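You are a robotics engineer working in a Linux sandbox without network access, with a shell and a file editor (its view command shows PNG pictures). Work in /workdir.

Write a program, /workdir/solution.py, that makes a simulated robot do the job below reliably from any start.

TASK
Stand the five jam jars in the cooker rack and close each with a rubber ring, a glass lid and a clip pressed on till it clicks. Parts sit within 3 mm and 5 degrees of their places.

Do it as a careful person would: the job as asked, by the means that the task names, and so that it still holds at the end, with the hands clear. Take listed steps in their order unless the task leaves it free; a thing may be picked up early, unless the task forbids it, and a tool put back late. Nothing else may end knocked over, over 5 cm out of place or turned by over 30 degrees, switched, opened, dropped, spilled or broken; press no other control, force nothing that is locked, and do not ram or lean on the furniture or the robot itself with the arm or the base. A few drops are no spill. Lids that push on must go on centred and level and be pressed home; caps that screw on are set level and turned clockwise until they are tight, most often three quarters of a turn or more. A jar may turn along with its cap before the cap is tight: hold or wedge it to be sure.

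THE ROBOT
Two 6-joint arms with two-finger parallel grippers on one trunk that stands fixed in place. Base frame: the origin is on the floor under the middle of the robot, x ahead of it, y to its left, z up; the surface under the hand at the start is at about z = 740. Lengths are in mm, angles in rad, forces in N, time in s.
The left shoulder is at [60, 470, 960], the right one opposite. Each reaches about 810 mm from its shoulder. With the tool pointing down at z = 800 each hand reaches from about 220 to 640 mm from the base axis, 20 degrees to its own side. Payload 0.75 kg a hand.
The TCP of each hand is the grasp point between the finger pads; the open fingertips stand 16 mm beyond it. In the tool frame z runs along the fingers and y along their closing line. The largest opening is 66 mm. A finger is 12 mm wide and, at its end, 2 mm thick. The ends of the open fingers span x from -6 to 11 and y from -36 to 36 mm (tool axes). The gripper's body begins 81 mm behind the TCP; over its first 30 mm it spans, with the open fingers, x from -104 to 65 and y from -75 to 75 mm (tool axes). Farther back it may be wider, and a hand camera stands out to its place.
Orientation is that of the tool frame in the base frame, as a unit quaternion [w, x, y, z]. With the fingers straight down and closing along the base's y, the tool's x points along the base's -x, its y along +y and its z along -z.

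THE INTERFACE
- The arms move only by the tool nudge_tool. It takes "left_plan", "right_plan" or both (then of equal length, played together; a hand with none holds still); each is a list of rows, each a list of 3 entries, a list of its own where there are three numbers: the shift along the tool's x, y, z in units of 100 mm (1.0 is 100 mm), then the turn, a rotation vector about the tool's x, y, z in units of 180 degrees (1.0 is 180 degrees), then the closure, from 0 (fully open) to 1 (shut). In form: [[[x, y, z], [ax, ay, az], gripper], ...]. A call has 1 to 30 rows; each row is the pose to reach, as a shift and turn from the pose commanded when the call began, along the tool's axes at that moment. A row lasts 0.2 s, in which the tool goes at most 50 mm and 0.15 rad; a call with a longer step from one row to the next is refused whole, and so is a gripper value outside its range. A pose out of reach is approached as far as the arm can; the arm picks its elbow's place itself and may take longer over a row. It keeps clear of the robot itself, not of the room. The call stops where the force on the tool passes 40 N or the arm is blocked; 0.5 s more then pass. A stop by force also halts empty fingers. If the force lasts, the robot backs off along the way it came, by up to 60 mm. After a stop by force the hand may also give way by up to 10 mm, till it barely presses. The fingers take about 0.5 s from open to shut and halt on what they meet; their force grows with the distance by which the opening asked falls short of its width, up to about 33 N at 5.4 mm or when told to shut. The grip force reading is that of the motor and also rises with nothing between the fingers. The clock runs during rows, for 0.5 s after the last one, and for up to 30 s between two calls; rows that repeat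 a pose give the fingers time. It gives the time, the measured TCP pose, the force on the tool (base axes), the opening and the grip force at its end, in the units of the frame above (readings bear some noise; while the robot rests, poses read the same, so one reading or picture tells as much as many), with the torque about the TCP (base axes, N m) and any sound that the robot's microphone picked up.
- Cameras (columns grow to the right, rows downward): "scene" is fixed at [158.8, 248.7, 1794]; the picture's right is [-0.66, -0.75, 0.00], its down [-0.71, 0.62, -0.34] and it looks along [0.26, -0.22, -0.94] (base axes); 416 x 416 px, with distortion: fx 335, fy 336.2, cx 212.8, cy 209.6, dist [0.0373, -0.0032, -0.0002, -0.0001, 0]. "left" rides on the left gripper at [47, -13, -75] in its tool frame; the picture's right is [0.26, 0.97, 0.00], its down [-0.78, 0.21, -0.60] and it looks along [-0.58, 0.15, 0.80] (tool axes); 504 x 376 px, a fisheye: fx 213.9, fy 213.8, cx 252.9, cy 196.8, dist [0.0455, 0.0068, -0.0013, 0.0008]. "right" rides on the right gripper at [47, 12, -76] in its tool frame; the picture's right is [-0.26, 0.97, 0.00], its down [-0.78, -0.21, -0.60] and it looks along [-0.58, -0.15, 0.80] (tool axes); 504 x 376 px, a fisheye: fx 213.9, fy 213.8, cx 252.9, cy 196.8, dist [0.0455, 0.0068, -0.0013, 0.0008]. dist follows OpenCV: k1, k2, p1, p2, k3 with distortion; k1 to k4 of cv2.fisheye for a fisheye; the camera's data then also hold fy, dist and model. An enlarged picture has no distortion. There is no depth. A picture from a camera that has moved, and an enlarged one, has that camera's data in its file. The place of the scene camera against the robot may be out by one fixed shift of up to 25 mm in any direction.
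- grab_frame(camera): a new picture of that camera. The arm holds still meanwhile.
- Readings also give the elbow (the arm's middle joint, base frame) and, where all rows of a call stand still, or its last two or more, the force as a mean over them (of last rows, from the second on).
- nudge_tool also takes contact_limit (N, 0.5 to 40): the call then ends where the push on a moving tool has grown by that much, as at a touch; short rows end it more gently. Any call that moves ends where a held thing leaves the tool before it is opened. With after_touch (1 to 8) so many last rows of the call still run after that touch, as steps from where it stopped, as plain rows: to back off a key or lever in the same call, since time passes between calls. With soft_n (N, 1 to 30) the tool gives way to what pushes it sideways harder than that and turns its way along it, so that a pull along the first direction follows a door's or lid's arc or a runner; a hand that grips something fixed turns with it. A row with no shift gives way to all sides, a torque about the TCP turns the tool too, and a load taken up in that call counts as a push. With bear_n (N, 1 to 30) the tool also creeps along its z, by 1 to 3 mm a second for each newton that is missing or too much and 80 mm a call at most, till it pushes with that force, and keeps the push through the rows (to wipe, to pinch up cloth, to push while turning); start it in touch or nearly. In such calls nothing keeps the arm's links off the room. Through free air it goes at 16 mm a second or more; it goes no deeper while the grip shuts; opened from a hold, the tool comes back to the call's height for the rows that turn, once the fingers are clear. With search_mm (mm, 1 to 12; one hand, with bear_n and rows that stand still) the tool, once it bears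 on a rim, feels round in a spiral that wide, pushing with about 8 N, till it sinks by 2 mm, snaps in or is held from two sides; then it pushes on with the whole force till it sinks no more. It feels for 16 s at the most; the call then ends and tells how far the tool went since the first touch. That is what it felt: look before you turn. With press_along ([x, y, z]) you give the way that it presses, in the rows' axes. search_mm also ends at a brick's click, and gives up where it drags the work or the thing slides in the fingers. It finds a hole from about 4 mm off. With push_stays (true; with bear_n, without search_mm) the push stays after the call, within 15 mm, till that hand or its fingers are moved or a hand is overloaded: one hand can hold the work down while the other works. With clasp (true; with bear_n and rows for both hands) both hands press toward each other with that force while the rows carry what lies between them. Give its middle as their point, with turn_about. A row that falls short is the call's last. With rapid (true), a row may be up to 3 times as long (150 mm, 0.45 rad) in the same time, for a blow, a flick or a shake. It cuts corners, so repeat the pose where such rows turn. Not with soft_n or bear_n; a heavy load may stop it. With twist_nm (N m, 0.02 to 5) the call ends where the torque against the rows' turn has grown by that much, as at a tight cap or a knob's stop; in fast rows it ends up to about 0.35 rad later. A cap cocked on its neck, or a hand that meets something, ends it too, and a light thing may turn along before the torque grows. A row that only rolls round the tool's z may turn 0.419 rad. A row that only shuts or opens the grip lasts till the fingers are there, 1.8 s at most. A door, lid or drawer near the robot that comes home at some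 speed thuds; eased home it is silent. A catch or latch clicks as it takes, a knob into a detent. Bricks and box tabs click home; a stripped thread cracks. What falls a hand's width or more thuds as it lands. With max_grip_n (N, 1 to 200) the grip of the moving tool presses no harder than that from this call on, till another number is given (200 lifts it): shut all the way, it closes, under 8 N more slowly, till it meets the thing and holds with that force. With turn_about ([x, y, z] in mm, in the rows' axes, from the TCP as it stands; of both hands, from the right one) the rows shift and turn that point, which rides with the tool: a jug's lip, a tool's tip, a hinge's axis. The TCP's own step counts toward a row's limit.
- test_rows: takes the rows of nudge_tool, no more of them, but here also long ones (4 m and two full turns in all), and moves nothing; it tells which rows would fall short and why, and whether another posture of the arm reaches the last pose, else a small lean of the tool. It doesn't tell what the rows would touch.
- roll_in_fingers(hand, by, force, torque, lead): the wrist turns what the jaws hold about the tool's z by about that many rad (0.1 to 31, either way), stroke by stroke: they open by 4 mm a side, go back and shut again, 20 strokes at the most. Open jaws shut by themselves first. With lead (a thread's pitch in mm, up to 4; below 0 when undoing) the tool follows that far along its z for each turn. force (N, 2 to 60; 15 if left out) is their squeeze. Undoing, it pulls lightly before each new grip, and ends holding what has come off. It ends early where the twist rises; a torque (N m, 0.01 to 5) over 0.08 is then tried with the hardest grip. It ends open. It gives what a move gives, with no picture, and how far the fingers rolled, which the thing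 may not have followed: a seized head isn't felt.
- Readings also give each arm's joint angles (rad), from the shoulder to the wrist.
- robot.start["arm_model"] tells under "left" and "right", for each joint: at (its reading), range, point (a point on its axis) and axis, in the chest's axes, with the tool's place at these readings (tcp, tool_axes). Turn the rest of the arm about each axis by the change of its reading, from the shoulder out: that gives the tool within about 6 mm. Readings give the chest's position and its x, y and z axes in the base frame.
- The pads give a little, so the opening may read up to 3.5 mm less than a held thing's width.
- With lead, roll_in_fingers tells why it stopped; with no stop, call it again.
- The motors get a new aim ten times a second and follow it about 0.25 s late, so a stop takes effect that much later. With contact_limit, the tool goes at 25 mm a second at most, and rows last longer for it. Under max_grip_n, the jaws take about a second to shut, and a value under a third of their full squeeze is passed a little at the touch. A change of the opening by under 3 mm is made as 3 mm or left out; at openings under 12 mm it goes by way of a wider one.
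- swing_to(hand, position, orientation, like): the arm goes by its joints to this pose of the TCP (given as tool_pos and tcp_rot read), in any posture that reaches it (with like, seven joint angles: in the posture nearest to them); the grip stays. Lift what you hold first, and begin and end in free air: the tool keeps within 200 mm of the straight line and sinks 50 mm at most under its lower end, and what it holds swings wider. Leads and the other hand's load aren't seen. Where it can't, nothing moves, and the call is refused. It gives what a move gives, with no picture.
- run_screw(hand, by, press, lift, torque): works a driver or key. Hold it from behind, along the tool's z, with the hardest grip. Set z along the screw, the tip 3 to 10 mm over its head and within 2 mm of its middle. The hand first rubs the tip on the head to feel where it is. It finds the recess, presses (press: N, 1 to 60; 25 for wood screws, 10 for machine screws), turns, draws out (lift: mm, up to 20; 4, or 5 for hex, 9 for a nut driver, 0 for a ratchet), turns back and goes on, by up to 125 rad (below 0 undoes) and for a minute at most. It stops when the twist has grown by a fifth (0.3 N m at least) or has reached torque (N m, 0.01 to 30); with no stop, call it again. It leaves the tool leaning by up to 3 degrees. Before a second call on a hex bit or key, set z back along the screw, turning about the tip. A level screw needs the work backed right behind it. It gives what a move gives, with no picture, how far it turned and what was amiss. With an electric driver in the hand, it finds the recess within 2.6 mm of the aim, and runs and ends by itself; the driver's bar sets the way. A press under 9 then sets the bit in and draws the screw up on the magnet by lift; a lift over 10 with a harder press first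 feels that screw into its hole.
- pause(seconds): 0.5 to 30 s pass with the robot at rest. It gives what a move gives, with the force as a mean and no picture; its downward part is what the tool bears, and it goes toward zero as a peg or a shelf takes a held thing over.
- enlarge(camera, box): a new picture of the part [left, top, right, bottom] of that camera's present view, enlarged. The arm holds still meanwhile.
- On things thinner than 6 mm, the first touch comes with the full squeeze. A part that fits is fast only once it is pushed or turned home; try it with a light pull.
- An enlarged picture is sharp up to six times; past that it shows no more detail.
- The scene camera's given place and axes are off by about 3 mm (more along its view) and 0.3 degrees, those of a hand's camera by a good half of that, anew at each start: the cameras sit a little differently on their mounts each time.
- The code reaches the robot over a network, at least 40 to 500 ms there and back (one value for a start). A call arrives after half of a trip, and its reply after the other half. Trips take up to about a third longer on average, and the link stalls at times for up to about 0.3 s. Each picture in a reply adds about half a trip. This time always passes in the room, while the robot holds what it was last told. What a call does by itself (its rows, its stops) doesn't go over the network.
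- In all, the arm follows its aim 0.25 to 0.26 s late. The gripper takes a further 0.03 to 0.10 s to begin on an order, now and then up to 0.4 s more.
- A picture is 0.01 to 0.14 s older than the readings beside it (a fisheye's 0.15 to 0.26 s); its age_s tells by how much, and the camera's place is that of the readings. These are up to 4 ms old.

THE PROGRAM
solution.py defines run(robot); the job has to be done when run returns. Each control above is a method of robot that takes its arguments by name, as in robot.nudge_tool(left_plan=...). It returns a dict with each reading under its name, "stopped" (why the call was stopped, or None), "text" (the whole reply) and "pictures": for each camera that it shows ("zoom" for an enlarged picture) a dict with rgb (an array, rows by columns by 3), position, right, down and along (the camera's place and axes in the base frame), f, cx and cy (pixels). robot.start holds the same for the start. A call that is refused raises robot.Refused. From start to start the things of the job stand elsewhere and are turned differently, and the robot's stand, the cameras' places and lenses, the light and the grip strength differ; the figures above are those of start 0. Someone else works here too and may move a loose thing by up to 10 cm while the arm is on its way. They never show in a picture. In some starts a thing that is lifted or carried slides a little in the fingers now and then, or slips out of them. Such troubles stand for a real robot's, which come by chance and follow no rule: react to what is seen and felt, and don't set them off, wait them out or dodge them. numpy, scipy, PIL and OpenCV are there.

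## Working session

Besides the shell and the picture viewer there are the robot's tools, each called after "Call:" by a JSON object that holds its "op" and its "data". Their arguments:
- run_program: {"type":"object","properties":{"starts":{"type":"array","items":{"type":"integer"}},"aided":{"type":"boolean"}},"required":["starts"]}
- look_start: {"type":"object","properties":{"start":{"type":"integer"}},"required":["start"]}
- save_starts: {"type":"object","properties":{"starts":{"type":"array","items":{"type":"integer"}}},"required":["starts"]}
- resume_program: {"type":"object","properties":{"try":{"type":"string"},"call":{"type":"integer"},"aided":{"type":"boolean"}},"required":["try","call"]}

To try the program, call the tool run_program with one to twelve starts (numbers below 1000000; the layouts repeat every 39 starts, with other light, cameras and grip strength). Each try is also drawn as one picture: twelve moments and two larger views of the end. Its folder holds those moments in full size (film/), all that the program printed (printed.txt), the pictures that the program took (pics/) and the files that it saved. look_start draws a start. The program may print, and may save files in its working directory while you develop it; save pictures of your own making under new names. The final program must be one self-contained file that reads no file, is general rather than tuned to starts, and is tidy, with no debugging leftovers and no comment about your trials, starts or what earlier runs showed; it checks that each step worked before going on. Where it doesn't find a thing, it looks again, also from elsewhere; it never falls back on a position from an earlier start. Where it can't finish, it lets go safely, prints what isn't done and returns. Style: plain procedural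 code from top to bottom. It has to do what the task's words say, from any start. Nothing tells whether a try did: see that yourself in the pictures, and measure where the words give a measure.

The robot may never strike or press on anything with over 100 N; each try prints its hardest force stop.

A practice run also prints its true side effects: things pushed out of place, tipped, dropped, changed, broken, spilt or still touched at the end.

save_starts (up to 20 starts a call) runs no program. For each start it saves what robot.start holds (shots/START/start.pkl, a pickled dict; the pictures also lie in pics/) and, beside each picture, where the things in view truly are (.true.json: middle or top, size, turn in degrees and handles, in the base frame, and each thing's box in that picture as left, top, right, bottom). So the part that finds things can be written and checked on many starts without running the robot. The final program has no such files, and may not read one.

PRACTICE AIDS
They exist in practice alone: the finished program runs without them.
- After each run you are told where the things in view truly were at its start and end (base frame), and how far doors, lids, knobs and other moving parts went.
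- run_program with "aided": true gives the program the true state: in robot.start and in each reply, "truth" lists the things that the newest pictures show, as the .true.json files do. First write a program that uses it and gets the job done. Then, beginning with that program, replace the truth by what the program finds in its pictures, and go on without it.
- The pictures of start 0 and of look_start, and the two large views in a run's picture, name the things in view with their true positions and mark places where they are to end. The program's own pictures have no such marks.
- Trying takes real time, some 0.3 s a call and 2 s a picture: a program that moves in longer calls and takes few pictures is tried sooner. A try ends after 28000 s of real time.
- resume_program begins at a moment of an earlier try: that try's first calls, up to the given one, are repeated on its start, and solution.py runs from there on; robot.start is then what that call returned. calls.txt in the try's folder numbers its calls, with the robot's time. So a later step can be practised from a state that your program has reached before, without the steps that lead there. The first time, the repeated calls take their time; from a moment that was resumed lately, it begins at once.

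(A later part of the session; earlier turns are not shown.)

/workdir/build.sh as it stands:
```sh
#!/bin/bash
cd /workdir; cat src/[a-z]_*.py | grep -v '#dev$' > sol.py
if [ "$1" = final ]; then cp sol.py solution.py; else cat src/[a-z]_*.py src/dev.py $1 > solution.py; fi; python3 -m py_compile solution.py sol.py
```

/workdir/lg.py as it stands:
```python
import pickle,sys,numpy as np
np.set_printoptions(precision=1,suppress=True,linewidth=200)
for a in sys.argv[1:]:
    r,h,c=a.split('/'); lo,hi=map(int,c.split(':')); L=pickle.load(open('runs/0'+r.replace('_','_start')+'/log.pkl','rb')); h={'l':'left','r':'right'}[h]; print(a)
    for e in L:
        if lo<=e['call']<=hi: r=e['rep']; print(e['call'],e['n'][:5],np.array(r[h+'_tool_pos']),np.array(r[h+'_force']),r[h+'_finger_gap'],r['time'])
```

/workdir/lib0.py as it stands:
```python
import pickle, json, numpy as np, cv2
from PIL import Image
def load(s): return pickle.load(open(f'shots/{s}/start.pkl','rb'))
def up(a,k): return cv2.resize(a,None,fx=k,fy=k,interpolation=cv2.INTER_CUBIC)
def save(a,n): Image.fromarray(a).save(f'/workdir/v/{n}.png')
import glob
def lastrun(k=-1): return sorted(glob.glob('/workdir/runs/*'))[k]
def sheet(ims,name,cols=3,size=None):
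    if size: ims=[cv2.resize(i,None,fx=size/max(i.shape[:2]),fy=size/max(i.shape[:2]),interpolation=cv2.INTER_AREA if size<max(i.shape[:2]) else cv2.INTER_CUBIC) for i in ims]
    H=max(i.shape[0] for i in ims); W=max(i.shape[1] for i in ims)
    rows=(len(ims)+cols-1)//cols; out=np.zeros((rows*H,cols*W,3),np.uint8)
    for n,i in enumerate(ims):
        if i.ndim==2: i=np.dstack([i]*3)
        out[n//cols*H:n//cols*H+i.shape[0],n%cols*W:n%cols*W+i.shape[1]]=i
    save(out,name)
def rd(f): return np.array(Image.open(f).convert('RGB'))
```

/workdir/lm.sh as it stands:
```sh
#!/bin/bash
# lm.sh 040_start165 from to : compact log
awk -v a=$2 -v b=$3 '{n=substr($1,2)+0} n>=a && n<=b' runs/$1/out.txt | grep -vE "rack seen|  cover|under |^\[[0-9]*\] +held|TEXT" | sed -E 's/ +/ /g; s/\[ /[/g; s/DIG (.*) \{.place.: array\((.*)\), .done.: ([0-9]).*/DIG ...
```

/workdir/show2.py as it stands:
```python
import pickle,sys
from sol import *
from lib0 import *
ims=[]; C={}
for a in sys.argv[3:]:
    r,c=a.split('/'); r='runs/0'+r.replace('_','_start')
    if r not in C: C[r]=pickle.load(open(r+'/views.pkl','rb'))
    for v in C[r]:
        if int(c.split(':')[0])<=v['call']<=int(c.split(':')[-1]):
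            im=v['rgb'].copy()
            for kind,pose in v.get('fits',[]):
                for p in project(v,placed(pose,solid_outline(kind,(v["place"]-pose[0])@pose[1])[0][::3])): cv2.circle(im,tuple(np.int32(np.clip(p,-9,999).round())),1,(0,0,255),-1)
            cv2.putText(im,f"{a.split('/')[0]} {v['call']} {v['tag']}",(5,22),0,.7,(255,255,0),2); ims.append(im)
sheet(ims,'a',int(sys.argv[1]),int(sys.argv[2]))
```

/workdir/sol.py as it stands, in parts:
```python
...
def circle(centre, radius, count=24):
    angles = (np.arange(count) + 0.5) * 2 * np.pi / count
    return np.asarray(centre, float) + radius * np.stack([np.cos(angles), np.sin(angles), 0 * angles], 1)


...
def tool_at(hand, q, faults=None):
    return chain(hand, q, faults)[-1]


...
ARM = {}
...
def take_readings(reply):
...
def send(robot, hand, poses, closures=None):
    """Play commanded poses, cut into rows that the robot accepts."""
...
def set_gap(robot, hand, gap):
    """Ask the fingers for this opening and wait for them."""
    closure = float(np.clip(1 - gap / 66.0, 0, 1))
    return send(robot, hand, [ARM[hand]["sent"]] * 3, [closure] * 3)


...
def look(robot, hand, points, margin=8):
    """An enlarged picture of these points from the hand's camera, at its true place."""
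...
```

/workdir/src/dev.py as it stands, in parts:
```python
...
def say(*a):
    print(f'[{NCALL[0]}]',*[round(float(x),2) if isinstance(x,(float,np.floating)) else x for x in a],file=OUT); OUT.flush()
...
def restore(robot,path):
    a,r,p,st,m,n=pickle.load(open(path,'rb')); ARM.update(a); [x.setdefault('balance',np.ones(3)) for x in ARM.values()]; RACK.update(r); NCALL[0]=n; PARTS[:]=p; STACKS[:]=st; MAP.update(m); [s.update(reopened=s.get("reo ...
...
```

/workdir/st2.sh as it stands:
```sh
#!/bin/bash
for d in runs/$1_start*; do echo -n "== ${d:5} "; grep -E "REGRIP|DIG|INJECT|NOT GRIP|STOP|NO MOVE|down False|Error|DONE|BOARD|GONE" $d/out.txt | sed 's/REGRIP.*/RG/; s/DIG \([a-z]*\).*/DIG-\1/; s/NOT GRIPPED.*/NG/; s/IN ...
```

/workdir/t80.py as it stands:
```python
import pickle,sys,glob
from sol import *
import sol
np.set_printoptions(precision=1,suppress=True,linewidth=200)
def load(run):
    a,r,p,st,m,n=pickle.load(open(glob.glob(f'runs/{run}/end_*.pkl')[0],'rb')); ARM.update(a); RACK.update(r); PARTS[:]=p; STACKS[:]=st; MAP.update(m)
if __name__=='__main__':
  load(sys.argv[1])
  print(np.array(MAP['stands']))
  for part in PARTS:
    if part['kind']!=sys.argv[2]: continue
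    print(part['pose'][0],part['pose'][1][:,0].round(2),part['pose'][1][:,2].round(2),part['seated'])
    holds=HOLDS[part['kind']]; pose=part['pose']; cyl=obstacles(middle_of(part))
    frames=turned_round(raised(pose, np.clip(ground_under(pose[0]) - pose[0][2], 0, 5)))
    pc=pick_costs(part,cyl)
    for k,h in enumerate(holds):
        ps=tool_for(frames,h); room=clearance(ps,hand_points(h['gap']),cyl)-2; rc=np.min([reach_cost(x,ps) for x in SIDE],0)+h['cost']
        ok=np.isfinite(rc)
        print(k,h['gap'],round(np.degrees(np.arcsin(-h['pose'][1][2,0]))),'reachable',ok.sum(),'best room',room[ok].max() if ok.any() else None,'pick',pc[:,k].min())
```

Call:
{"op": "run_program", "data": {"starts": [20,21,22,23,24,25,26,27,28]}}

```text
start 20: the program ran to its end; ended at 1151 s after 791 calls; force stops 0; side effects: none; picture: runs/046_start20/film.png
truly, at the start (base frame, mm): cooker rack middle [470.0, 70.0, 761.0], turned -90.0 degrees; jam jar middle [459.0, 450.0, 773.0], turned -177.0 degrees; rubber ring middle [611.0, -164.0, 761.0], turned -69.0 degrees; glass lid middle [286.0, -92.0, 745.0], turned -145.0 degrees; jam jar middle [616.0, 531.0, 773.0], turned -9.0 degrees; rubber ring middle [613.0, -246.0, 761.0], turned -124.0 degrees; glass lid middle [413.0, -248.0, 745.0], turned -94.0 degrees; jam jar middle [323.0, 427.0, 773.0], turned -57.0 degrees; rubber ring middle [614.0, -335.0, 761.0], turned -84.0 degrees; glass lid middle [428.0, -329.0, 745.0], turned 7.0 degrees; jam jar middle [494.0, 355.0, 773.0], turned -175.0 degrees; rubber ring middle [533.0, -210.0, 761.0], turned -49.0 degrees; glass lid middle [404.0, -106.0, 745.0], turned 20.0 degrees; jam jar middle [688.0, 344.0, 773.0], turned -118.0 degrees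; rubber ring middle [534.0, -292.0, 761.0], turned -104.0 degrees; glass lid middle [310.0, -310.0, 745.0], turned 8.0 degrees
truly, at the end (base frame, mm): cooker rack middle [470.0, 70.0, 761.0], turned -90.0 degrees; jam jar middle [495.0, 141.0, 781.0], turned -148.0 degrees; rubber ring middle [409.0, 109.0, 809.0], turned -19.0 degrees; glass lid middle [496.0, 141.0, 816.0], turned -68.0 degrees; jam jar middle [547.0, 69.0, 781.0], turned -69.0 degrees; rubber ring middle [545.0, 66.0, 809.0], turned -34.0 degrees; glass lid middle [410.0, 113.0, 816.0], turned 176.0 degrees; jam jar middle [410.0, 113.0, 781.0], turned 18.0 degrees; rubber ring middle [494.0, -8.0, 809.0], turned -17.0 degrees; glass lid middle [546.0, 69.0, 816.0], turned -52.0 degrees; jam jar middle [411.0, 25.0, 781.0], turned -168.0 degrees; rubber ring middle [409.0, 23.0, 809.0], turned -50.0 degrees; glass lid middle [495.0, -4.0, 816.0], turned -24.0 degrees; jam jar middle [494.0, -4.0, 781.0], turned -179.0 degrees; rubber ring middle [498.0, 143.0, 809.0], turned 144.0 degrees; glass lid middle [412.0, 25.0, 816.0], turned -95.0 degrees

start 21: the program ran to its end; ended at 1296 s after 918 calls; force stops 0; side effects: none; picture: runs/046_start21/film.png
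truly, at the start (base frame, mm): cooker rack middle [501.0, 133.0, 761.0], turned -103.0 degrees; jam jar middle [568.0, 584.0, 773.0], turned 82.0 degrees; rubber ring middle [585.0, -113.0, 761.0], turned -73.0 degrees; glass lid middle [277.0, 235.0, 745.0], turned 89.0 degrees; jam jar middle [594.0, 345.0, 773.0], turned -103.0 degrees; rubber ring middle [581.0, -195.0, 761.0], turned -128.0 degrees; glass lid middle [718.0, -245.0, 745.0], turned 121.0 degrees; jam jar middle [698.0, 387.0, 773.0], turned -33.0 degrees; rubber ring middle [576.0, -283.0, 761.0], turned -88.0 degrees; glass lid middle [393.0, -243.0, 745.0], turned 57.0 degrees; jam jar middle [331.0, 352.0, 773.0], turned 33.0 degrees; rubber ring middle [504.0, -153.0, 761.0], turned -53.0 degrees; glass lid middle [310.0, 51.0, 745.0], turned -167.0 degrees; jam jar middle [456.0, 376.0, 773.0], turned -99.0 degrees; rubber ring middle [500.0, -235.0, 761.0], turned -108.0 degrees; glass lid middle [400.0, -148.0, 745.0], turned 147.0 degrees
truly, at the end (base frame, mm): cooker rack middle [502.0, 133.0, 761.0], turned -103.0 degrees; jam jar middle [510.0, 58.0, 781.0], turned 84.0 degrees; rubber ring middle [572.0, 115.0, 809.0], turned -107.0 degrees; glass lid middle [576.0, 113.0, 816.0], turned -152.0 degrees; jam jar middle [576.0, 113.0, 781.0], turned -119.0 degrees; rubber ring middle [432.0, 102.0, 809.0], turned -28.0 degrees; glass lid middle [434.0, 106.0, 816.0], turned 152.0 degrees; jam jar middle [454.0, 192.0, 781.0], turned 12.0 degrees; rubber ring middle [452.0, 195.0, 809.0], turned -132.0 degrees; glass lid middle [510.0, 58.0, 816.0], turned -48.0 degrees; jam jar middle [433.0, 106.0, 781.0], turned 91.0 degrees; rubber ring middle [507.0, 55.0, 809.0], turned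 -46.0 degrees; glass lid middle [544.0, 197.0, 816.0], turned 164.0 degrees; jam jar middle [543.0, 196.0, 781.0], turned -68.0 degrees; rubber ring middle [543.0, 200.0, 809.0], turned -166.0 degrees; glass lid middle [455.0, 192.0, 816.0], turned -92.0 degrees

start 22: the program ran to its end; ended at 1165 s after 808 calls; force stops 0; side effects: none; picture: runs/046_start22/film.png
truly, at the start (base frame, mm): cooker rack middle [485.0, 21.0, 761.0], turned -8.0 degrees; jam jar middle [570.0, 328.0, 773.0], turned -67.0 degrees; rubber ring middle [592.0, -168.0, 761.0], turned -70.0 degrees; glass lid middle [426.0, -360.0, 745.0], turned 10.0 degrees; jam jar middle [720.0, 322.0, 773.0], turned 152.0 degrees; rubber ring middle [592.0, -251.0, 761.0], turned -125.0 degrees; glass lid middle [413.0, -209.0, 745.0], turned -18.0 degrees; jam jar middle [616.0, 213.0, 773.0], turned -48.0 degrees; rubber ring middle [592.0, -339.0, 761.0], turned -85.0 degrees; glass lid middle [681.0, -268.0, 745.0], turned 168.0 degrees; jam jar middle [603.0, 471.0, 773.0], turned -145.0 degrees; rubber ring middle [513.0, -213.0, 761.0], turned -50.0 degrees; glass lid middle [317.0, -217.0, 745.0], turned -160.0 degrees; jam jar middle [404.0, 370.0, 773.0], turned 92.0 degrees; rubber ring middle [513.0, -295.0, 761.0], turned -105.0 degrees; glass lid middle [324.0, -369.0, 745.0], turned 154.0 degrees
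truly, at the end (base frame, mm): cooker rack middle [485.0, 21.0, 761.0], turned -8.0 degrees; jam jar middle [497.0, 94.0, 781.0], turned -124.0 degrees; rubber ring middle [415.0, 54.0, 809.0], turned -57.0 degrees; glass lid middle [497.0, 94.0, 816.0], turned -65.0 degrees; jam jar middle [523.0, -46.0, 781.0], turned 121.0 degrees; rubber ring middle [558.0, 30.0, 809.0], turned -28.0 degrees; glass lid middle [419.0, 57.0, 816.0], turned 87.0 degrees; jam jar middle [560.0, 33.0, 781.0], turned -122.0 degrees; rubber ring middle [522.0, -50.0, 809.0], turned -14.0 degrees; glass lid middle [432.0, -33.0, 816.0], turned 168.0 degrees; jam jar middle [432.0, -33.0, 781.0], turned 157.0 degrees; rubber ring middle [429.0, -36.0, 809.0], turned -44.0 degrees; glass lid middle [560.0, 34.0, 816.0], turned -39.0 degrees; jam jar middle [418.0, 56.0, 781.0], turned -122.0 degrees; rubber ring middle [499.0, 97.0, 809.0], turned 147.0 degrees; glass lid middle [523.0, -46.0, 816.0], turned -85.0 degrees

start 23: the program ran to its end; ended at 1457 s after 1075 calls; force stops 0; side effects: none; picture: runs/046_start23/film.png
truly, at the start (base frame, mm): cooker rack middle [486.0, 139.0, 761.0], turned 0.0 degrees; jam jar middle [370.0, 453.0, 773.0], turned 76.0 degrees; rubber ring middle [648.0, -71.0, 761.0], turned -74.0 degrees; glass lid middle [462.0, -23.0, 745.0], turned -89.0 degrees; jam jar middle [379.0, 344.0, 773.0], turned -37.0 degrees; rubber ring middle [642.0, -153.0, 761.0], turned -129.0 degrees; glass lid middle [474.0, -156.0, 745.0], turned -88.0 degrees; jam jar middle [622.0, 344.0, 773.0], turned 19.0 degrees; rubber ring middle [635.0, -241.0, 761.0], turned -89.0 degrees; glass lid middle [457.0, -277.0, 745.0],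 turned -61.0 degrees; jam jar middle [622.0, 452.0, 773.0], turned 112.0 degrees; rubber ring middle [567.0, -109.0, 761.0], turned -54.0 degrees; glass lid middle [376.0, -83.0, 745.0], turned -93.0 degrees; jam jar middle [492.0, 563.0, 773.0], turned 147.0 degrees; rubber ring middle [560.0, -191.0, 761.0], turned -109.0 degrees; glass lid middle [397.0, -181.0, 745.0], turned -97.0 degrees
truly, at the end (base frame, mm): cooker rack middle [486.0, 139.0, 761.0], turned 0.0 degrees; jam jar middle [414.0, 161.0, 781.0], turned -133.0 degrees; rubber ring middle [698.0, -67.0, 758.0], turned -86.0 degrees; glass lid middle [462.0, -23.0, 745.0], turned -89.0 degrees; jam jar middle [488.0, 215.0, 781.0], turned -112.0 degrees; rubber ring middle [652.0, -149.0, 761.0], turned -132.0 degrees; glass lid middle [489.0, 215.0, 816.0], turned 5.0 degrees; jam jar middle [559.0, 161.0, 781.0], turned -26.0 degrees; rubber ring middle [532.0, 75.0, 809.0], turned -28.0 degrees; glass lid middle [534.0, 79.0, 816.0], turned -139.0 degrees; jam jar middle [534.0, 78.0, 781.0], turned 82.0 degrees; rubber ring middle [488.0, 219.0, 809.0], turned -165.0 degrees; glass lid middle [560.0, 161.0, 816.0], turned -98.0 degrees; jam jar middle [444.0, 79.0, 781.0], turned 27.0 degrees; rubber ring middle [561.0, 164.0, 809.0], turned 166.0 degrees; glass lid middle [397.0, -181.0, 745.0], turned -97.0 degrees
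Not done: the place near x 414, y 172 lacks its ring, lid, clip.
Not done: the place near x 439, y 86 lacks its ring, lid, clip.

start 24: the program ran to its end; ended at 1153 s after 833 calls; force stops 0; side effects: none; picture: runs/046_start24/film.png
truly, at the start (base frame, mm): cooker rack middle [479.0, 26.0, 761.0], turned -180.0 degrees; jam jar middle [569.0, 473.0, 773.0], turned -31.0 degrees; rubber ring middle [554.0, -188.0, 761.0], turned -68.0 degrees; glass lid middle [353.0, -365.0, 745.0], turned -93.0 degrees; jam jar middle [683.0, 476.0, 773.0], turned 93.0 degrees; rubber ring middle [557.0, -270.0, 761.0], turned -123.0 degrees; glass lid middle [337.0, -250.0, 745.0], turned 134.0 degrees; jam jar middle [616.0, 239.0, 773.0], turned -79.0 degrees; rubber ring middle [559.0, -359.0, 761.0], turned -83.0 degrees; glass lid middle [656.0, -284.0, 745.0], turned -86.0 degrees; jam jar middle [314.0, 356.0, 773.0], turned 22.0 degrees; rubber ring middle [477.0, -235.0, 761.0], turned -48.0 degrees; glass lid middle [306.0, -153.0, 745.0], turned -176.0 degrees; jam jar middle [533.0, 249.0, 773.0], turned 92.0 degrees; rubber ring middle [479.0, -317.0, 761.0], turned -103.0 degrees; glass lid middle [384.0, -149.0, 745.0], turned -180.0 degrees
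truly, at the end (base frame, mm): cooker rack middle [479.0, 26.0, 761.0], turned -180.0 degrees; jam jar middle [408.0, 1.0, 781.0], turned -60.0 degrees; rubber ring middle [550.0, -2.0, 809.0], turned -61.0 degrees; glass lid middle [408.0, 1.0, 816.0], turned 27.0 degrees; jam jar middle [553.0, 1.0, 781.0], turned 79.0 degrees; rubber ring middle [522.0, 82.0, 809.0], turned -44.0 degrees; glass lid middle [482.0, -51.0, 816.0], turned -121.0 degrees; jam jar middle [482.0, -50.0, 781.0], turned -124.0 degrees; rubber ring middle [404.0, -2.0, 809.0], turned -45.0 degrees; glass lid middle [554.0, 1.0, 816.0], turned -41.0 degrees; jam jar middle [434.0, 85.0, 781.0], turned -158.0 degrees; rubber ring middle [481.0, -55.0, 809.0], turned -17.0 degrees; glass lid middle [525.0, 85.0, 816.0], turned -128.0 degrees; jam jar middle [525.0, 86.0, 781.0], turned 93.0 degrees; rubber ring middle [434.0, 80.0, 809.0], turned -14.0 degrees; glass lid middle [434.0, 84.0, 816.0], turned 74.0 degrees

start 25: the program ran to its end; ended at 1277 s after 818 calls; force stops 0; side effects: none; picture: runs/046_start25/film.png
truly, at the start (base frame, mm): cooker rack middle [512.0, 8.0, 761.0], turned -89.0 degrees; jam jar middle [445.0, 189.0, 773.0], turned -91.0 degrees; rubber ring middle [597.0, -187.0, 761.0], turned -74.0 degrees; glass lid middle [313.0, -120.0, 745.0], turned 104.0 degrees; jam jar middle [514.0, 494.0, 773.0], turned 72.0 degrees; rubber ring middle [592.0, -269.0, 761.0], turned -129.0 degrees; glass lid middle [410.0, -175.0, 745.0], turned -102.0 degrees; jam jar middle [593.0, 233.0, 773.0], turned -68.0 degrees; rubber ring middle [584.0, -357.0, 761.0], turned -89.0 degrees; glass lid middle [360.0, -325.0, 745.0], turned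 131.0 degrees; jam jar middle [758.0, 298.0, 773.0], turned 37.0 degrees; rubber ring middle [516.0, -225.0, 761.0], turned -54.0 degrees; glass lid middle [313.0, 69.0, 745.0], turned 4.0 degrees; jam jar middle [320.0, 280.0, 773.0], turned -153.0 degrees; rubber ring middle [509.0, -307.0, 761.0], turned -109.0 degrees; glass lid middle [321.0, -218.0, 745.0], turned -15.0 degrees
truly, at the end (base frame, mm): cooker rack middle [512.0, 8.0, 761.0], turned -89.0 degrees; jam jar middle [590.0, 9.0, 781.0], turned -16.0 degrees; rubber ring middle [448.0, 50.0, 809.0], turned -69.0 degrees; glass lid middle [590.0, 9.0, 816.0], turned 148.0 degrees; jam jar middle [538.0, -64.0, 781.0], turned 116.0 degrees; rubber ring middle [586.0, 8.0, 809.0], turned -70.0 degrees; glass lid middle [454.0, 52.0, 816.0], turned -176.0 degrees; jam jar middle [453.0, -39.0, 781.0], turned -82.0 degrees; rubber ring middle [538.0, -67.0, 809.0], turned -7.0 degrees; glass lid middle [454.0, -39.0, 816.0], turned -102.0 degrees; jam jar middle [453.0, 52.0, 781.0], turned 36.0 degrees; rubber ring middle [450.0, -42.0, 809.0], turned -62.0 degrees; glass lid middle [536.0, 81.0, 816.0], turned 80.0 degrees; jam jar middle [537.0, 80.0, 781.0], turned -63.0 degrees; rubber ring middle [534.0, 77.0, 809.0], turned -40.0 degrees; glass lid middle [539.0, -64.0, 816.0], turned -118.0 degrees

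start 26: the program ran to its end; ended at 1136 s after 782 calls; force stops 0; side effects: none; picture: runs/046_start26/film.png
truly, at the start (base frame, mm): cooker rack middle [468.0, 10.0, 761.0], turned -90.0 degrees; jam jar middle [648.0, 311.0, 773.0], turned 165.0 degrees; rubber ring middle [589.0, -180.0, 761.0], turned -70.0 degrees; glass lid middle [428.0, -164.0, 745.0], turned -90.0 degrees; jam jar middle [550.0, 235.0, 773.0], turned 126.0 degrees; rubber ring middle [590.0, -262.0, 761.0], turned -125.0 degrees; glass lid middle [292.0, -108.0, 745.0], turned 70.0 degrees; jam jar middle [343.0, 228.0, 773.0], turned 113.0 degrees; rubber ring middle [589.0, -351.0, 761.0], turned -85.0 degrees; glass lid middle [380.0, -268.0, 745.0], turned 151.0 degrees; jam jar middle [419.0, 320.0, 773.0], turned -116.0 degrees; rubber ring middle [511.0, -224.0, 761.0], turned -50.0 degrees; glass lid middle [391.0, -382.0, 745.0], turned -46.0 degrees; jam jar middle [325.0, 338.0, 773.0], turned 9.0 degrees; rubber ring middle [510.0, -307.0, 761.0], turned -105.0 degrees; glass lid middle [304.0, -21.0, 745.0], turned -164.0 degrees
truly, at the end (base frame, mm): cooker rack middle [468.0, 10.0, 761.0], turned -90.0 degrees; jam jar middle [493.0, -64.0, 781.0], turned 147.0 degrees; rubber ring middle [544.0, 7.0, 809.0], turned -31.0 degrees; glass lid middle [407.0, 52.0, 816.0], turned -135.0 degrees; jam jar middle [545.0, 10.0, 781.0], turned 141.0 degrees; rubber ring middle [402.0, 51.0, 809.0], turned -76.0 degrees; glass lid middle [409.0, -36.0, 816.0], turned -35.0 degrees; jam jar middle [408.0, -36.0, 781.0], turned 174.0 degrees; rubber ring middle [493.0, -68.0, 809.0], turned -14.0 degrees; glass lid middle [545.0, 10.0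, 816.0], turned 61.0 degrees; jam jar middle [494.0, 81.0, 781.0], turned -10.0 degrees; glass lid middle [493.0, -64.0, 816.0], turned -151.0 degrees; jam jar middle [407.0, 52.0, 781.0], turned 24.0 degrees; rubber ring middle [492.0, 78.0, 809.0], turned -46.0 degrees; glass lid middle [495.0, 81.0, 816.0], turned -118.0 degrees; jar clip middle [493.0, -64.0, 815.0], turned 0.0 degrees

start 27: the program ran to its end; ended at 1095 s after 744 calls; force stops 0; side effects: none; picture: runs/046_start27/film.png
truly, at the start (base frame, mm): cooker rack middle [503.0, -30.0, 761.0], turned 7.0 degrees; jam jar middle [734.0, 393.0, 773.0], turned -34.0 degrees; rubber ring middle [589.0, -222.0, 761.0], turned -69.0 degrees; glass lid middle [307.0, -132.0, 745.0], turned 54.0 degrees; jam jar middle [319.0, 88.0, 773.0], turned -7.0 degrees; rubber ring middle [590.0, -305.0, 761.0], turned -124.0 degrees; glass lid middle [390.0, -328.0, 745.0], turned -113.0 degrees; jam jar middle [505.0, 248.0, 773.0], turned 92.0 degrees; rubber ring middle [591.0, -393.0, 761.0], turned -84.0 degrees; glass lid middle [302.0, -424.0, 745.0], turned -80.0 degrees; jam jar middle [672.0, 271.0, 773.0], turned 84.0 degrees; rubber ring middle [511.0, -268.0, 761.0], turned -49.0 degrees; glass lid middle [405.0, -224.0, 745.0], turned 58.0 degrees; jam jar middle [478.0, 330.0, 773.0], turned -26.0 degrees; rubber ring middle [511.0, -350.0, 761.0], turned -104.0 degrees; glass lid middle [389.0, -424.0, 745.0], turned -3.0 degrees
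truly, at the end (base frame, mm): cooker rack middle [503.0, -30.0, 761.0], turned 7.0 degrees; jam jar middle [573.0, 2.0, 781.0], turned -64.0 degrees; rubber ring middle [494.0, 42.0, 809.0], turned -41.0 degrees; glass lid middle [574.0, 2.0, 816.0], turned 85.0 degrees; jam jar middle [558.0, -85.0, 781.0], turned -36.0 degrees; rubber ring middle [570.0, 1.0, 809.0], turned -69.0 degrees; glass lid middle [559.0, -85.0, 816.0], turned 156.0 degrees; jam jar middle [496.0, 44.0, 781.0], turned 108.0 degrees; rubber ring middle [468.0, -101.0, 809.0], turned -24.0 degrees; glass lid middle [470.0, -97.0, 816.0], turned -139.0 degrees; jam jar middle [431.0, -15.0, 781.0], turned 106.0 degrees; rubber ring middle [427.0, -16.0, 809.0], turned -68.0 degrees; glass lid middle [497.0, 45.0, 816.0], turned -47.0 degrees; jam jar middle [469.0, -97.0, 781.0], turned 43.0 degrees; rubber ring middle [559.0, -89.0, 809.0], turned 8.0 degrees; glass lid middle [431.0, -15.0, 816.0], turned -49.0 degrees

start 28: the program ran to its end; ended at 1223 s after 802 calls; force stops 0; side effects: none; picture: runs/046_start28/film.png
truly, at the start (base frame, mm): cooker rack middle [441.0, 1.0, 761.0], turned -177.0 degrees; jam jar middle [465.0, 183.0, 773.0], turned 48.0 degrees; rubber ring middle [603.0, -171.0, 761.0], turned -69.0 degrees; glass lid middle [429.0, -173.0, 745.0], turned -94.0 degrees; jam jar middle [672.0, 356.0, 773.0], turned 145.0 degrees; rubber ring middle [605.0, -253.0, 761.0], turned -124.0 degrees; glass lid middle [428.0, -250.0, 745.0], turned -90.0 degrees; jam jar middle [597.0, 207.0, 773.0], turned 165.0 degrees; rubber ring middle [605.0, -342.0, 761.0], turned -84.0 degrees; glass lid middle [367.0, -410.0, 745.0],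 turned 87.0 degrees; jam jar middle [523.0, 398.0, 773.0], turned 64.0 degrees; rubber ring middle [526.0, -216.0, 761.0], turned -49.0 degrees; glass lid middle [332.0, -204.0, 745.0], turned 123.0 degrees; jam jar middle [475.0, 299.0, 773.0], turned -117.0 degrees; rubber ring middle [526.0, -299.0, 761.0], turned -104.0 degrees; glass lid middle [340.0, -290.0, 745.0], turned -171.0 degrees
truly, at the end (base frame, mm): cooker rack middle [441.0, 1.0, 761.0], turned -177.0 degrees; jam jar middle [485.0, 64.0, 781.0], turned 78.0 degrees; rubber ring middle [513.0, -19.0, 809.0], turned -74.0 degrees; glass lid middle [517.0, -18.0, 816.0], turned -153.0 degrees; jam jar middle [516.0, -18.0, 781.0], turned 130.0 degrees; rubber ring middle [367.0, -28.0, 809.0], turned -62.0 degrees; glass lid middle [485.0, 65.0, 816.0], turned 31.0 degrees; jam jar middle [445.0, -75.0, 781.0], turned -179.0 degrees; rubber ring middle [444.0, -79.0, 809.0], turned -14.0 degrees; glass lid middle [370.0, -27.0, 816.0], turned -169.0 degrees; jam jar middle [371.0, -27.0, 781.0], turned 66.0 degrees; rubber ring middle [395.0, 58.0, 809.0], turned -11.0 degrees; glass lid middle [396.0, 62.0, 816.0], turned -132.0 degrees; jam jar middle [395.0, 62.0, 781.0], turned -178.0 degrees; rubber ring middle [482.0, 62.0, 809.0], turned -43.0 degrees; glass lid middle [445.0, -74.0, 816.0], turned -95.0 degrees
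```

```bash
cd /workdir; ./st2.sh 046; ./lm.sh 046_start23 130 1080 160 | grep -vE "stray 0.[0-2]" | grep -vE "jar|lid|clip" | head -100
```

```text
== 046_start20 791:DONE [4, 4, 4, 4, 4] 

== 046_start21 916:DONE [4, 4, 4, 4, 4] 

== 046_start22 808:DONE [4, 4, 4, 4, 4] 

== 046_start23 462:NG 480:BOARD MOVED 545:NM-ring 570:NM-ring 595:NM-ring 620:NM-ring 685:SLIP 968:NM-ring 996:NM-ring 1021:NM-ring 1046:NM-ring 1073:DONE [4, 1, 1, 4, 4] 

== 046_start24 833:DONE [4, 4, 4, 4, 4] 

== 046_start25 305:DF 818:DONE [4, 4, 4, 4, 4] 

== 046_start26 325:DF 782:DONE [4, 4, 4, 4, 4] 

== 046_start27 744:DONE [4, 4, 4, 4, 4] 

== 046_start28 799:DONE [4, 4, 4, 4, 4] 

[132] missing [0, 0, 0, 0] {'centre': array([484.9, 147.5, 748. ]), 'yaw': np.float64(-0.03490658503988664)}
[132] kept state
[158] kept state
[185] down True miss [0.3 -1.5 1.9] F [0.4 -0.3 3.9] 54.9
[212] down True miss [-0. 0.2 2.1] F [-0.6 1.5 3.6] 54.9
[243] down True miss [-0.9 -1.3 2.1] F [-0.5 0.8 4. ] 54.8
[271] down True miss [0.8 0.5 2. ] F [0.3 0.1 6.4] 54.7
[300] down True miss [1.5 -0.7 1.2] F [0.7 0. 1.6] 54.9
[303] kept state
[303] MOVE ring right 20 32 3.99 [548.8 -186.3 760. ] -> [439.3 85.8 808. ] seat
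[310] sight ring 1.02 [-0.8 0.5 0.6] deg [0. 0. 0.]
[316] grip ring 12.2 miss [-0.7 -0.4 -2.4] F [-0.8 -0.8 0.9] 12.73
[327] down True miss [1.1 1.1 3.9] F [-0.2 0.8 5.6] 11.7
[331] sight ring 1.03 [-1.1 3. 0.3] deg [0. 0. 0.]
[331] MOVE ring left 20 32 0.56 [437.7 88.8 808.3] -> [558.5 167.1 808. ] seat
[338] sight ring 1.01 [0.8 0. -0.1] deg [0. 0. 0.]
[344] grip ring 11.1 miss [-0.5 -0.2 0.4] F [-0.8 0.3 1.9] 12.71
[357] down True miss [0.8 -0.2 1.6] F [0.8 -0.1 1.2] 11.1
[361] sight ring 1.01 [0.9 0.1 0.8] deg [0. 0. 0.]
[361] MOVE ring right 20 32 3.86 [558.8 -101.4 760. ] -> [439.3 85.8 808. ] seat
[368] sight ring 1.02 [-0.5 0.4 0.3] deg [0. 0. 0.]
[374] grip ring 12.5 miss [0.5 0.2 0.9] F [-0.4 -0.2 2.7] 13.15
[385] down True miss [0.5 0.1 1. ] F [0. 0.6 3.7] 12.5
[389] sight ring 1.02 [0.2 -0.1 0.3] deg [0. 0. 0.]
[389] MOVE ring left 20 32 0.36 [440. 89.4 808.3] -> [489.8 223.6 808. ] seat
[396] sight ring 1.01 [0.9 0.3 -0.2] deg [0. 0. 0.]
[402] grip ring 11.2 miss [-2.3 -2.2 -0. ] F [-1.1 0.2 1.7] 11.6
[413] down True miss [1.3 -0.2 0.9] F [-0.6 -0.7 1.7] 11.2
[417] sight ring 1.02 [0.9 -0.2 0.6] deg [0. 0. 0.]
[417] MOVE ring right 32 32 2.45 [621. -238.4 760. ] -> [529.4 82.2 808. ] seat
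[424] sight ring 1.04 [0.2 0.7 0.3] deg [0. 0. 0.]
[434] grip ring 12.0 miss [0.1 0.8 -0.1] F [-1.4 -0.9 1.4] 12.91
[445] down True miss [-0.4 0.4 0.9] F [-0.2 -0.4 2.4] 12.0
[449] sight ring 1.05 [-0.5 -0.1 0.6] deg [0. 0. 0.]
[449] MOVE ring right 43 32 3.22 [641.9 -68.2 760. ] -> [413.9 172.2 808. ] seat
[454] sight ring 1.05 [-0.2 0.6 0.8] deg [0. 0. 0.]
[462] grip ring 0.0 miss [0.3 0.6 0.4] F [-5.2 -4.6 2.1] 13.04
[462] NOT GRIPPED [0.3 0.6 0.4] F [-5.2 -4.6 2.1]
[469] stray 0.65 [694.8 -64.4 747.5]
[475] sight ring 0.97 [-3.5 -1.6 6.4] deg [0. 30.7 0.1]
[480] BOARD MOVED
[545] missing [0, 0, 0, 0] {'centre': array([484.9, 147.5, 748. ]), 'yaw': np.float64(-0.03490658503988664)}
[545] NO MOVE ring [array([642.5, -150.4, 760. ]), array([691.3, -66. , 753.9])]
[548] stray 0.95 [640.5 -150.5 761.9]
[554] sight ring 1.02 [0.4 0.3 -1.3] deg [0. 0. 0.]
[564] stray 0.64 [690.2 -65.5 750.5]
[570] sight ring 0.96 [0.1 -0.6 4.5] deg [-0.8 30. 0.4]
[570] NO MOVE ring [array([640.9, -150.3, 760.6]), array([690.3, -66.1, 755. ])]
[573] stray 0.95 [640.5 -150.6 762. ]
[579] sight ring 1.02 [0.1 0. -1.4] deg [0. 0. 0.]
[589] stray 0.65 [688.6 -66.5 752.8]
[595] sight ring 0.96 [2.5 0.7 0.9] deg [-0.1 29.9 0.1]
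[595] NO MOVE ring [array([640.6, -150.5, 760.6]), array([691.1, -65.8, 753.7])]
[598] stray 0.95 [640.4 -150.9 762.3]
[604] sight ring 1.02 [0.6 0.7 -2. ] deg [0. 0. 0.]
[614] stray 0.66 [691. -64.8 749.4]
[620] sight ring 0.96 [-0.4 -1.3 5.1] deg [-0.5 30.1 0.4]
[620] NO MOVE ring [array([641. , -150.2, 760.3]), array([690.7, -66.1, 754.4])]
[623] stray 0.95 [640.6 -150.7 762.4]
[629] sight ring 1.02 [0.3 0.6 -1.3] deg [0. 0. 0.]
[639] stray 0.61 [693.3 -64.4 750.1]
[645] sight ring 0.96 [-2.7 -2. 4.7] deg [0. 30.1 0.2]
[667] down True miss [0.4 -0.4 0.9] F [-2.1 1. 3.9] 54.5
[685] STOP stopped in row 6 (right hand): the held thing left the tool; the commanded pose is now the measured one
[685] PUT FAILED 0.0
[743] down True miss [-0. -0.1 0.9] F [-0.1 -0.4 3.1] 55.0
[770] down True miss [0.9 0.7 3.4] F [1.6 0.4 0.7] 54.6
[824] down True miss [-0.1 -0.9 2.6] F [-4. 1.1 3.4] 61.2
[829] press 22 F [-3.4 2.5 19.9] moved [0.9 -0.2 -1.4] 0.27 ['heard: snap']
[881] SWING REFUSED [0.8 0.8 1.1 -1.6 -0.3 1.4]
[882] SWING REFUSED [0.8 0.8 1.1 -1.6 -0.3 1.4]
[893] down True miss [0.5 1.9 2.4] F [-1.5 -3.1 3.6] 61.0
[899] press 26 F [-2.9 -3.7 20.8] moved [-0.1 -0.1 -2.4] 0.1 ['heard: snap']
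[957] down True miss [-0.2 -1.2 2.1] F [-2.4 0.8 4. ] 61.2
[964] press 30 F [-0.6 2. 25.7] moved [-0.3 0.3 -1.3] 0.37 ['heard: snap']
[968] NO MOVE ring [array([640.9, -150.1, 761.1]), array([690.6, -66.4, 754.8])]
[974] stray 0.95 [640.8 -150.4 761.3]
[980] sight ring 1.02 [0.2 0.2 -1.1] deg [0. 0. 0.]
[990] stray 0.64 [690.2 -66.1 750.7]
[996] sight ring 0.96 [1.6 0.6 1.8] deg [0.2 30. 0.3]
[996] NO MOVE ring [array([641. , -150.3, 760.1]), array([691.8, -65.5, 752.5])]
[999] stray 0.95 [641.1 -150.6 761.1]
[1005] sight ring 1.02 [0.4 0.6 -1.6] deg [0. 0. 0.]
[1015] stray 0.63 [690.2 -65.4 750.7]
[1021] sight ring 0.96 [0.7 -0.6 3. ] deg [-0.6 29.9 0.4]
[1021] NO MOVE ring [array([641.5, -150. , 759.5]), array([690.8, -65.9, 753.7])]
[1024] stray 0.95 [640.1 -150.8 763. ]
[1030] sight ring 1.02 [1.3 0.9 -3.7] deg [0. 0. 0.]
[1040] stray 0.64 [689.8 -65.7 751.1]
[1046] sight ring 0.96 [1.3 -0.1 2.6] deg [0.2 30.6 0.3]
[1046] NO MOVE ring [array([641.3, -149.9, 759.3]), array([691.1, -65.8, 753.8])]
[1049] stray 0.95 [640.9 -150.7 761.2]
[1055] sight ring 1.02 [0.4 0.5 -1.9] deg [0. 0. 0.]
[1065] stray 0.66 [691.2 -64.9 749.2]
[1071] sight ring 0.96 [-0.2 -0.8 4.5] deg [-0. 30.1 0.2]
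[1073] kept end
[1073] real 1546.45 cpu 178.49
[1073] DONE [4, 1, 1, 4, 4]
```

View /workdir/runs/046_start23/film.png

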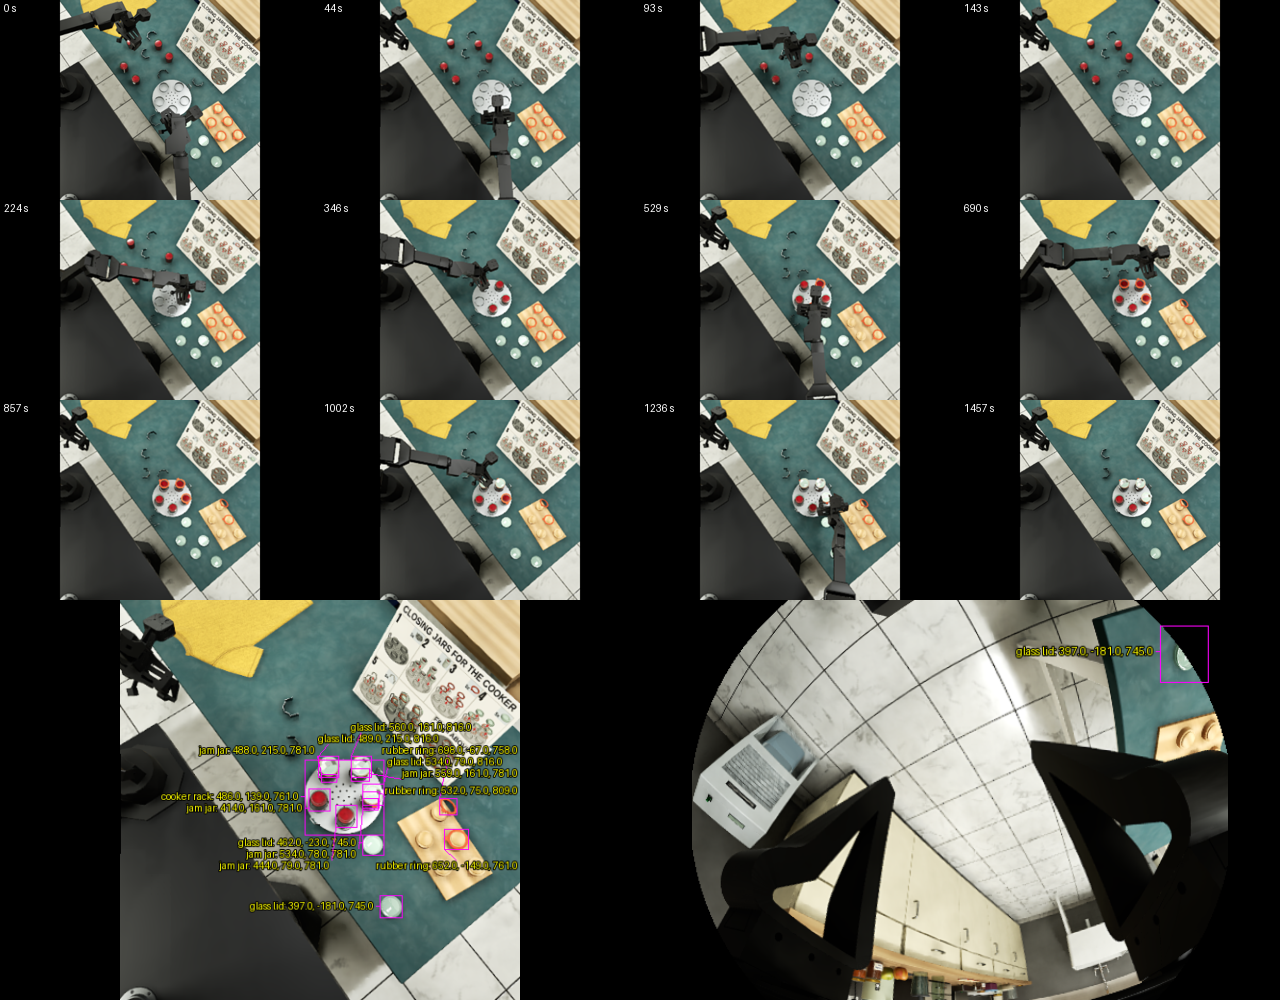

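```bash
cd /workdir && python3 lg.py 46_23/r/449:465; python3 show2.py 3 500 46_23/424:424 46_23/454:454 46_23/469:475 46_23/548:548; OMP_NUM_THREADS=1 timeout 200 python3 t80.py 046_start23 ring
```

```text
46_23/r/449:465
450 nudge [512.3  38.9 889. ] [ 0.2 -0.3 -2.5] 66.0 614.6
451 swing [619.7 -84.6 893.7] [ 7.   5.9 -1.2] 66.0 616.1
452 nudge [619.5 -85.3 893. ] [ 7.7  6.7 -1.1] 66.0 616.9
453 nudge [619.7 -79.8 815.2] [-0.6 -0.3  0.7] 66.0 618.9
455 nudge [619.2 -79.2 814.6] [1.1 0.8 0.3] 32.0 620.8
456 nudge [619.7 -81.9 800.8] [-1.8 -1.4  2.2] 32.0 622.2
457 nudge [621.2 -79.5 796.4] [-1.2 -1.2  1.3] 32.0 623.8
458 nudge [619.  -82.2 781. ] [-6.2 -4.6  3. ] 32.0 625.6
459 nudge [618.8 -82.7 778.1] [-4.5 -4.8  2. ] 32.0 626.8
460 nudge [620.9 -79.  778.9] [-1.7 -1.1  1.3] 32.0 628.0
461 nudge [620.  -79.9 770.6] [-3.8 -2.6  2.2] 32.0 629.6
462 nudge [619.8 -80.4 769.3] [-5.7 -4.9  1.8] 0.0 631.0
463 nudge [620.2 -80.4 769.7] [-5.5 -4.7  0.8] 32.0 632.4
464 nudge [620.3 -79.  814.1] [ 2.9  3.5 -3.7] 32.0 634.6
465 nudge [620.9 -79.  816.1] [ 7.1  6.3 -1.8] 66.0 636.0
[[ 642.5 -150.4  760. ]]
[ 641.3 -150.2  759.3] [-0.7  0.7  0. ] [0. 0. 1.] False
0 32 8 reachable 0 best room None pick inf
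1 32 20 reachable 0 best room None pick inf
2 32 32 reachable 0 best room None pick inf
3 32 43 reachable 0 best room None pick inf
4 32 53 reachable 0 best room None pick inf
5 32 0 reachable 0 best room None pick inf
6 32 8 reachable 0 best room None pick inf
7 32 20 reachable 0 best room None pick inf
8 32 32 reachable 0 best room None pick inf
9 17 8 reachable 0 best room None pick inf
10 17 20 reachable 0 best room None pick inf
11 17 32 reachable 5 best room 30.251252171228884 pick inf
12 17 43 reachable 6 best room 30.251252171228884 pick inf
13 17 53 reachable 4 best room 30.25125217122877 pick inf
14 17 48 reachable 5 best room 30.251252171228884 pick inf
15 17 60 reachable 4 best room 27.253829559300357 pick inf
16 17 67 reachable 5 best room -3.092560866197985 pick inf
17 17 8 reachable 0 best room None pick inf
18 17 20 reachable 0 best room None pick inf
19 17 32 reachable 0 best room None pick inf
20 17 43 reachable 1 best room 30.251252171228884 pick inf
21 17 53 reachable 1 best room 30.25125217122877 pick inf
22 17 48 reachable 1 best room 30.251252171228884 pick inf
23 17 60 reachable 1 best room 27.253829559300357 pick inf
24 17 67 reachable 1 best room -3.092560866197985 pick inf
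[691.  -65.7 753.7] [-0.9 -0.   0.5] [0.5 0.  0.9] False
0 32 8 reachable 0 best room None pick inf
1 32 20 reachable 0 best room None pick inf
2 32 32 reachable 0 best room None pick inf
3 32 43 reachable 0 best room None pick inf
4 32 53 reachable 0 best room None pick inf
5 32 0 reachable 0 best room None pick inf
6 32 8 reachable 0 best room None pick inf
7 32 20 reachable 0 best room None pick inf
8 32 32 reachable 0 best room None pick inf
9 17 8 reachable 0 best room None pick inf
10 17 20 reachable 0 best room None pick inf
11 17 32 reachable 0 best room None pick inf
12 17 43 reachable 0 best room None pick inf
13 17 53 reachable 0 best room None pick inf
14 17 48 reachable 0 best room None pick inf
15 17 60 reachable 0 best room None pick inf
16 17 67 reachable 0 best room None pick inf
17 17 8 reachable 0 best room None pick inf
18 17 20 reachable 0 best room None pick inf
19 17 32 reachable 0 best room None pick inf
20 17 43 reachable 0 best room None pick inf
21 17 53 reachable 0 best room None pick inf
22 17 48 reachable 0 best room None pick inf
23 17 60 reachable 0 best room None pick inf
24 17 67 reachable 0 best room None pick inf
```

View /workdir/v/a.png

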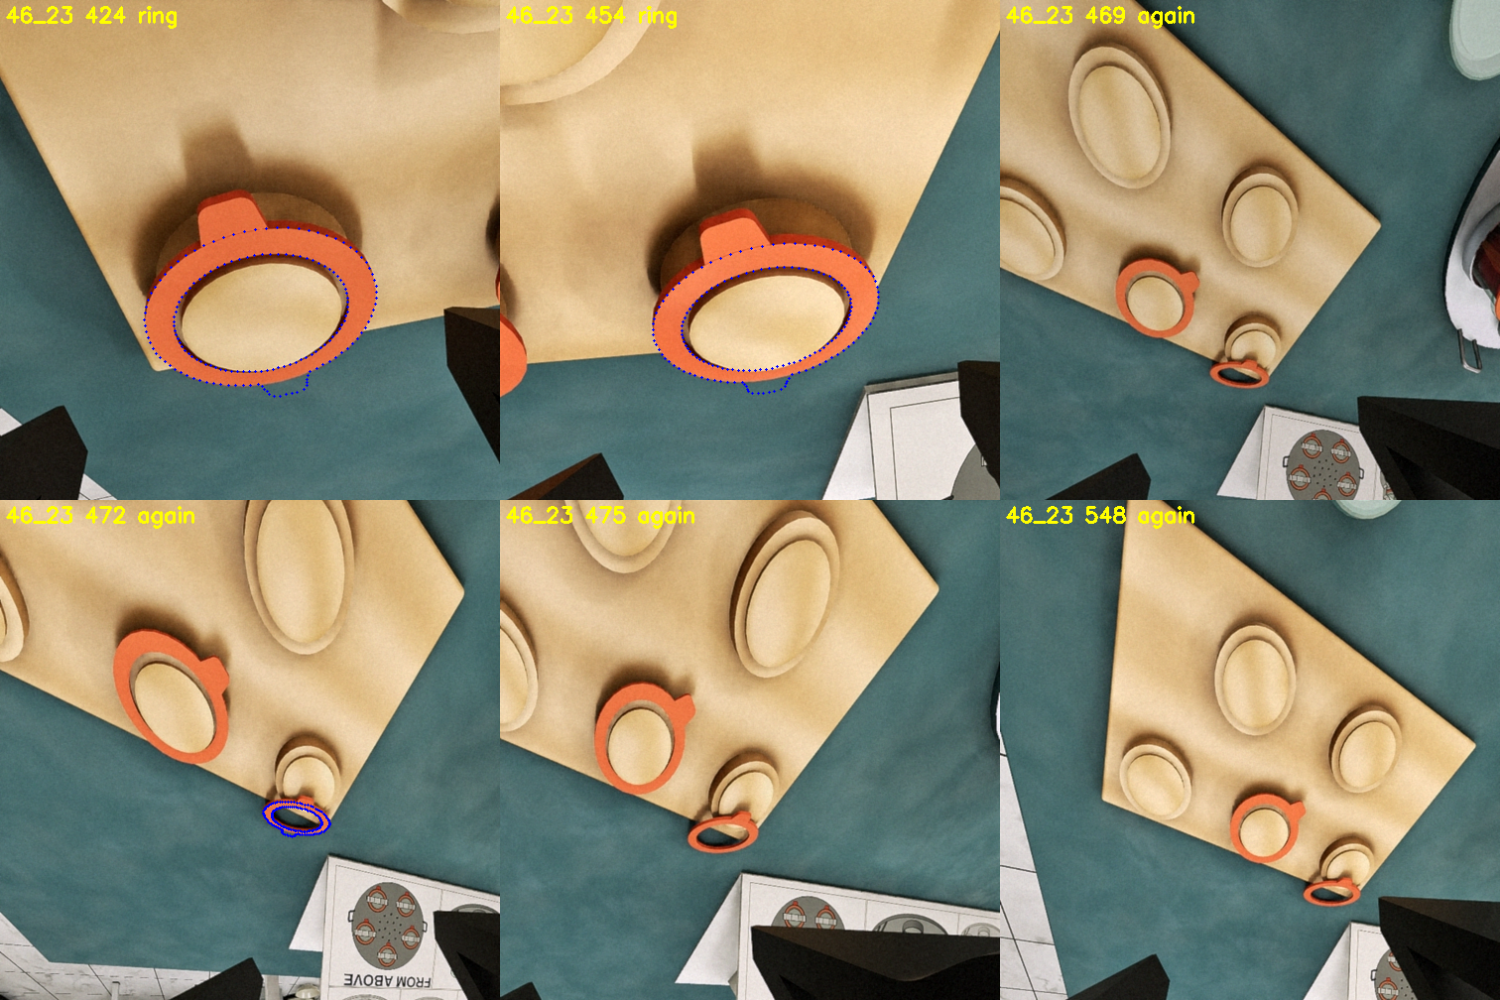

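```bash
cd /workdir && ls runs/046_start23 | head -30; ls runs/046_start23/pics | wc -l; ls runs/046_start23/pics | sed -n '1,6p'; ls runs/046_start23/pics | grep -E "^4[56]" ; sed -n '450,466p' runs/046_start23/calls.txt | cut -c1-200; grep -l "BOARD MOVED" runs/*/out.txt
```

```text
calls.txt
end_1073.pkl
film
film.png
log.pkl
out.txt
pics
printed.txt
solution.py
state_132.pkl
state_158.pkl
state_303.pkl
views.pkl
378
000_left.json
000_left.png
000_right.json
000_right.png
000_scene.json
000_scene.png
454_zoom.json
454_zoom.png
464_zoom.json
464_zoom.png
450 614.6 s nudge_tool
451 616.1 s swing_to
452 616.9 s nudge_tool
453 618.9 s nudge_tool
454 619.0 s enlarge
455 620.8 s nudge_tool
456 622.2 s nudge_tool
457 623.8 s nudge_tool
458 625.6 s nudge_tool
459 626.8 s nudge_tool
460 628.0 s nudge_tool
461 629.6 s nudge_tool
462 631.0 s nudge_tool
463 632.4 s nudge_tool
464 634.6 s nudge_tool
465 636.0 s nudge_tool
466 637.8 s nudge_tool
runs/038_start120/out.txt
runs/038_start125/out.txt
runs/038_start130/out.txt
runs/040_start164/out.txt
runs/041_start169/out.txt
runs/042_start237/out.txt
runs/045_start285/out.txt
runs/046_start23/out.txt
```

```bash
cd /workdir && cat exp/resend.py; cat > exp/replay.py <<'E'
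RUN='046_start23'; FROM=454; TO=464; HAND_='right'; GAPS={455:32,462:0,463:32}
def main(robot):
    import glob
    restore(robot,glob.glob(f'/workdir/runs/{RUN}/end_*.pkl')[0]); NCALL[0]=0
    L={e['call']:e for e in pickle.load(open(f'/workdir/runs/{RUN}/log.pkl','rb'))}
    take_readings(robot.start); h=HAND_; ARM[h]['sent']=tool_at(h,L[FROM-1]['cmd'][-1]); ARM[h]['closure']=0.0
    def snap(c):
        look(robot,h,circle(np.array([650,-68,760.]),70))
        r=robot.grab_frame(camera='scene')
        say(c,ARM[h]['read'][0],L.get(c,{}).get('rep',{}).get(h+'_tool_pos'),ARM[h]['force'],ARM[h]['gap'],[(t['name'],t.get('middle')) for t in r['truth'] if 'ring' in t['name'] or 'board' in t['name']])
    snap(FROM)
    for c in range(FROM+1,TO+1):
        if c in GAPS: set_gap(robot,h,GAPS[c])
        else: send(robot,h,[tool_at(h,q) for q in L[c]['cmd']])
        snap(c)
E
./build.sh exp/replay.py
```

```text
import glob
CAP[0]=3000
def main(robot):
    restore(robot,glob.glob('/workdir/runs/'+RUN+'/end_*.pkl')[0]); take_readings(robot.start)
    for s in STACKS: s['tries']=0
    fill_rack(robot)
    for hand in SIDE: park(robot,hand)
RUN='042_start241'
```

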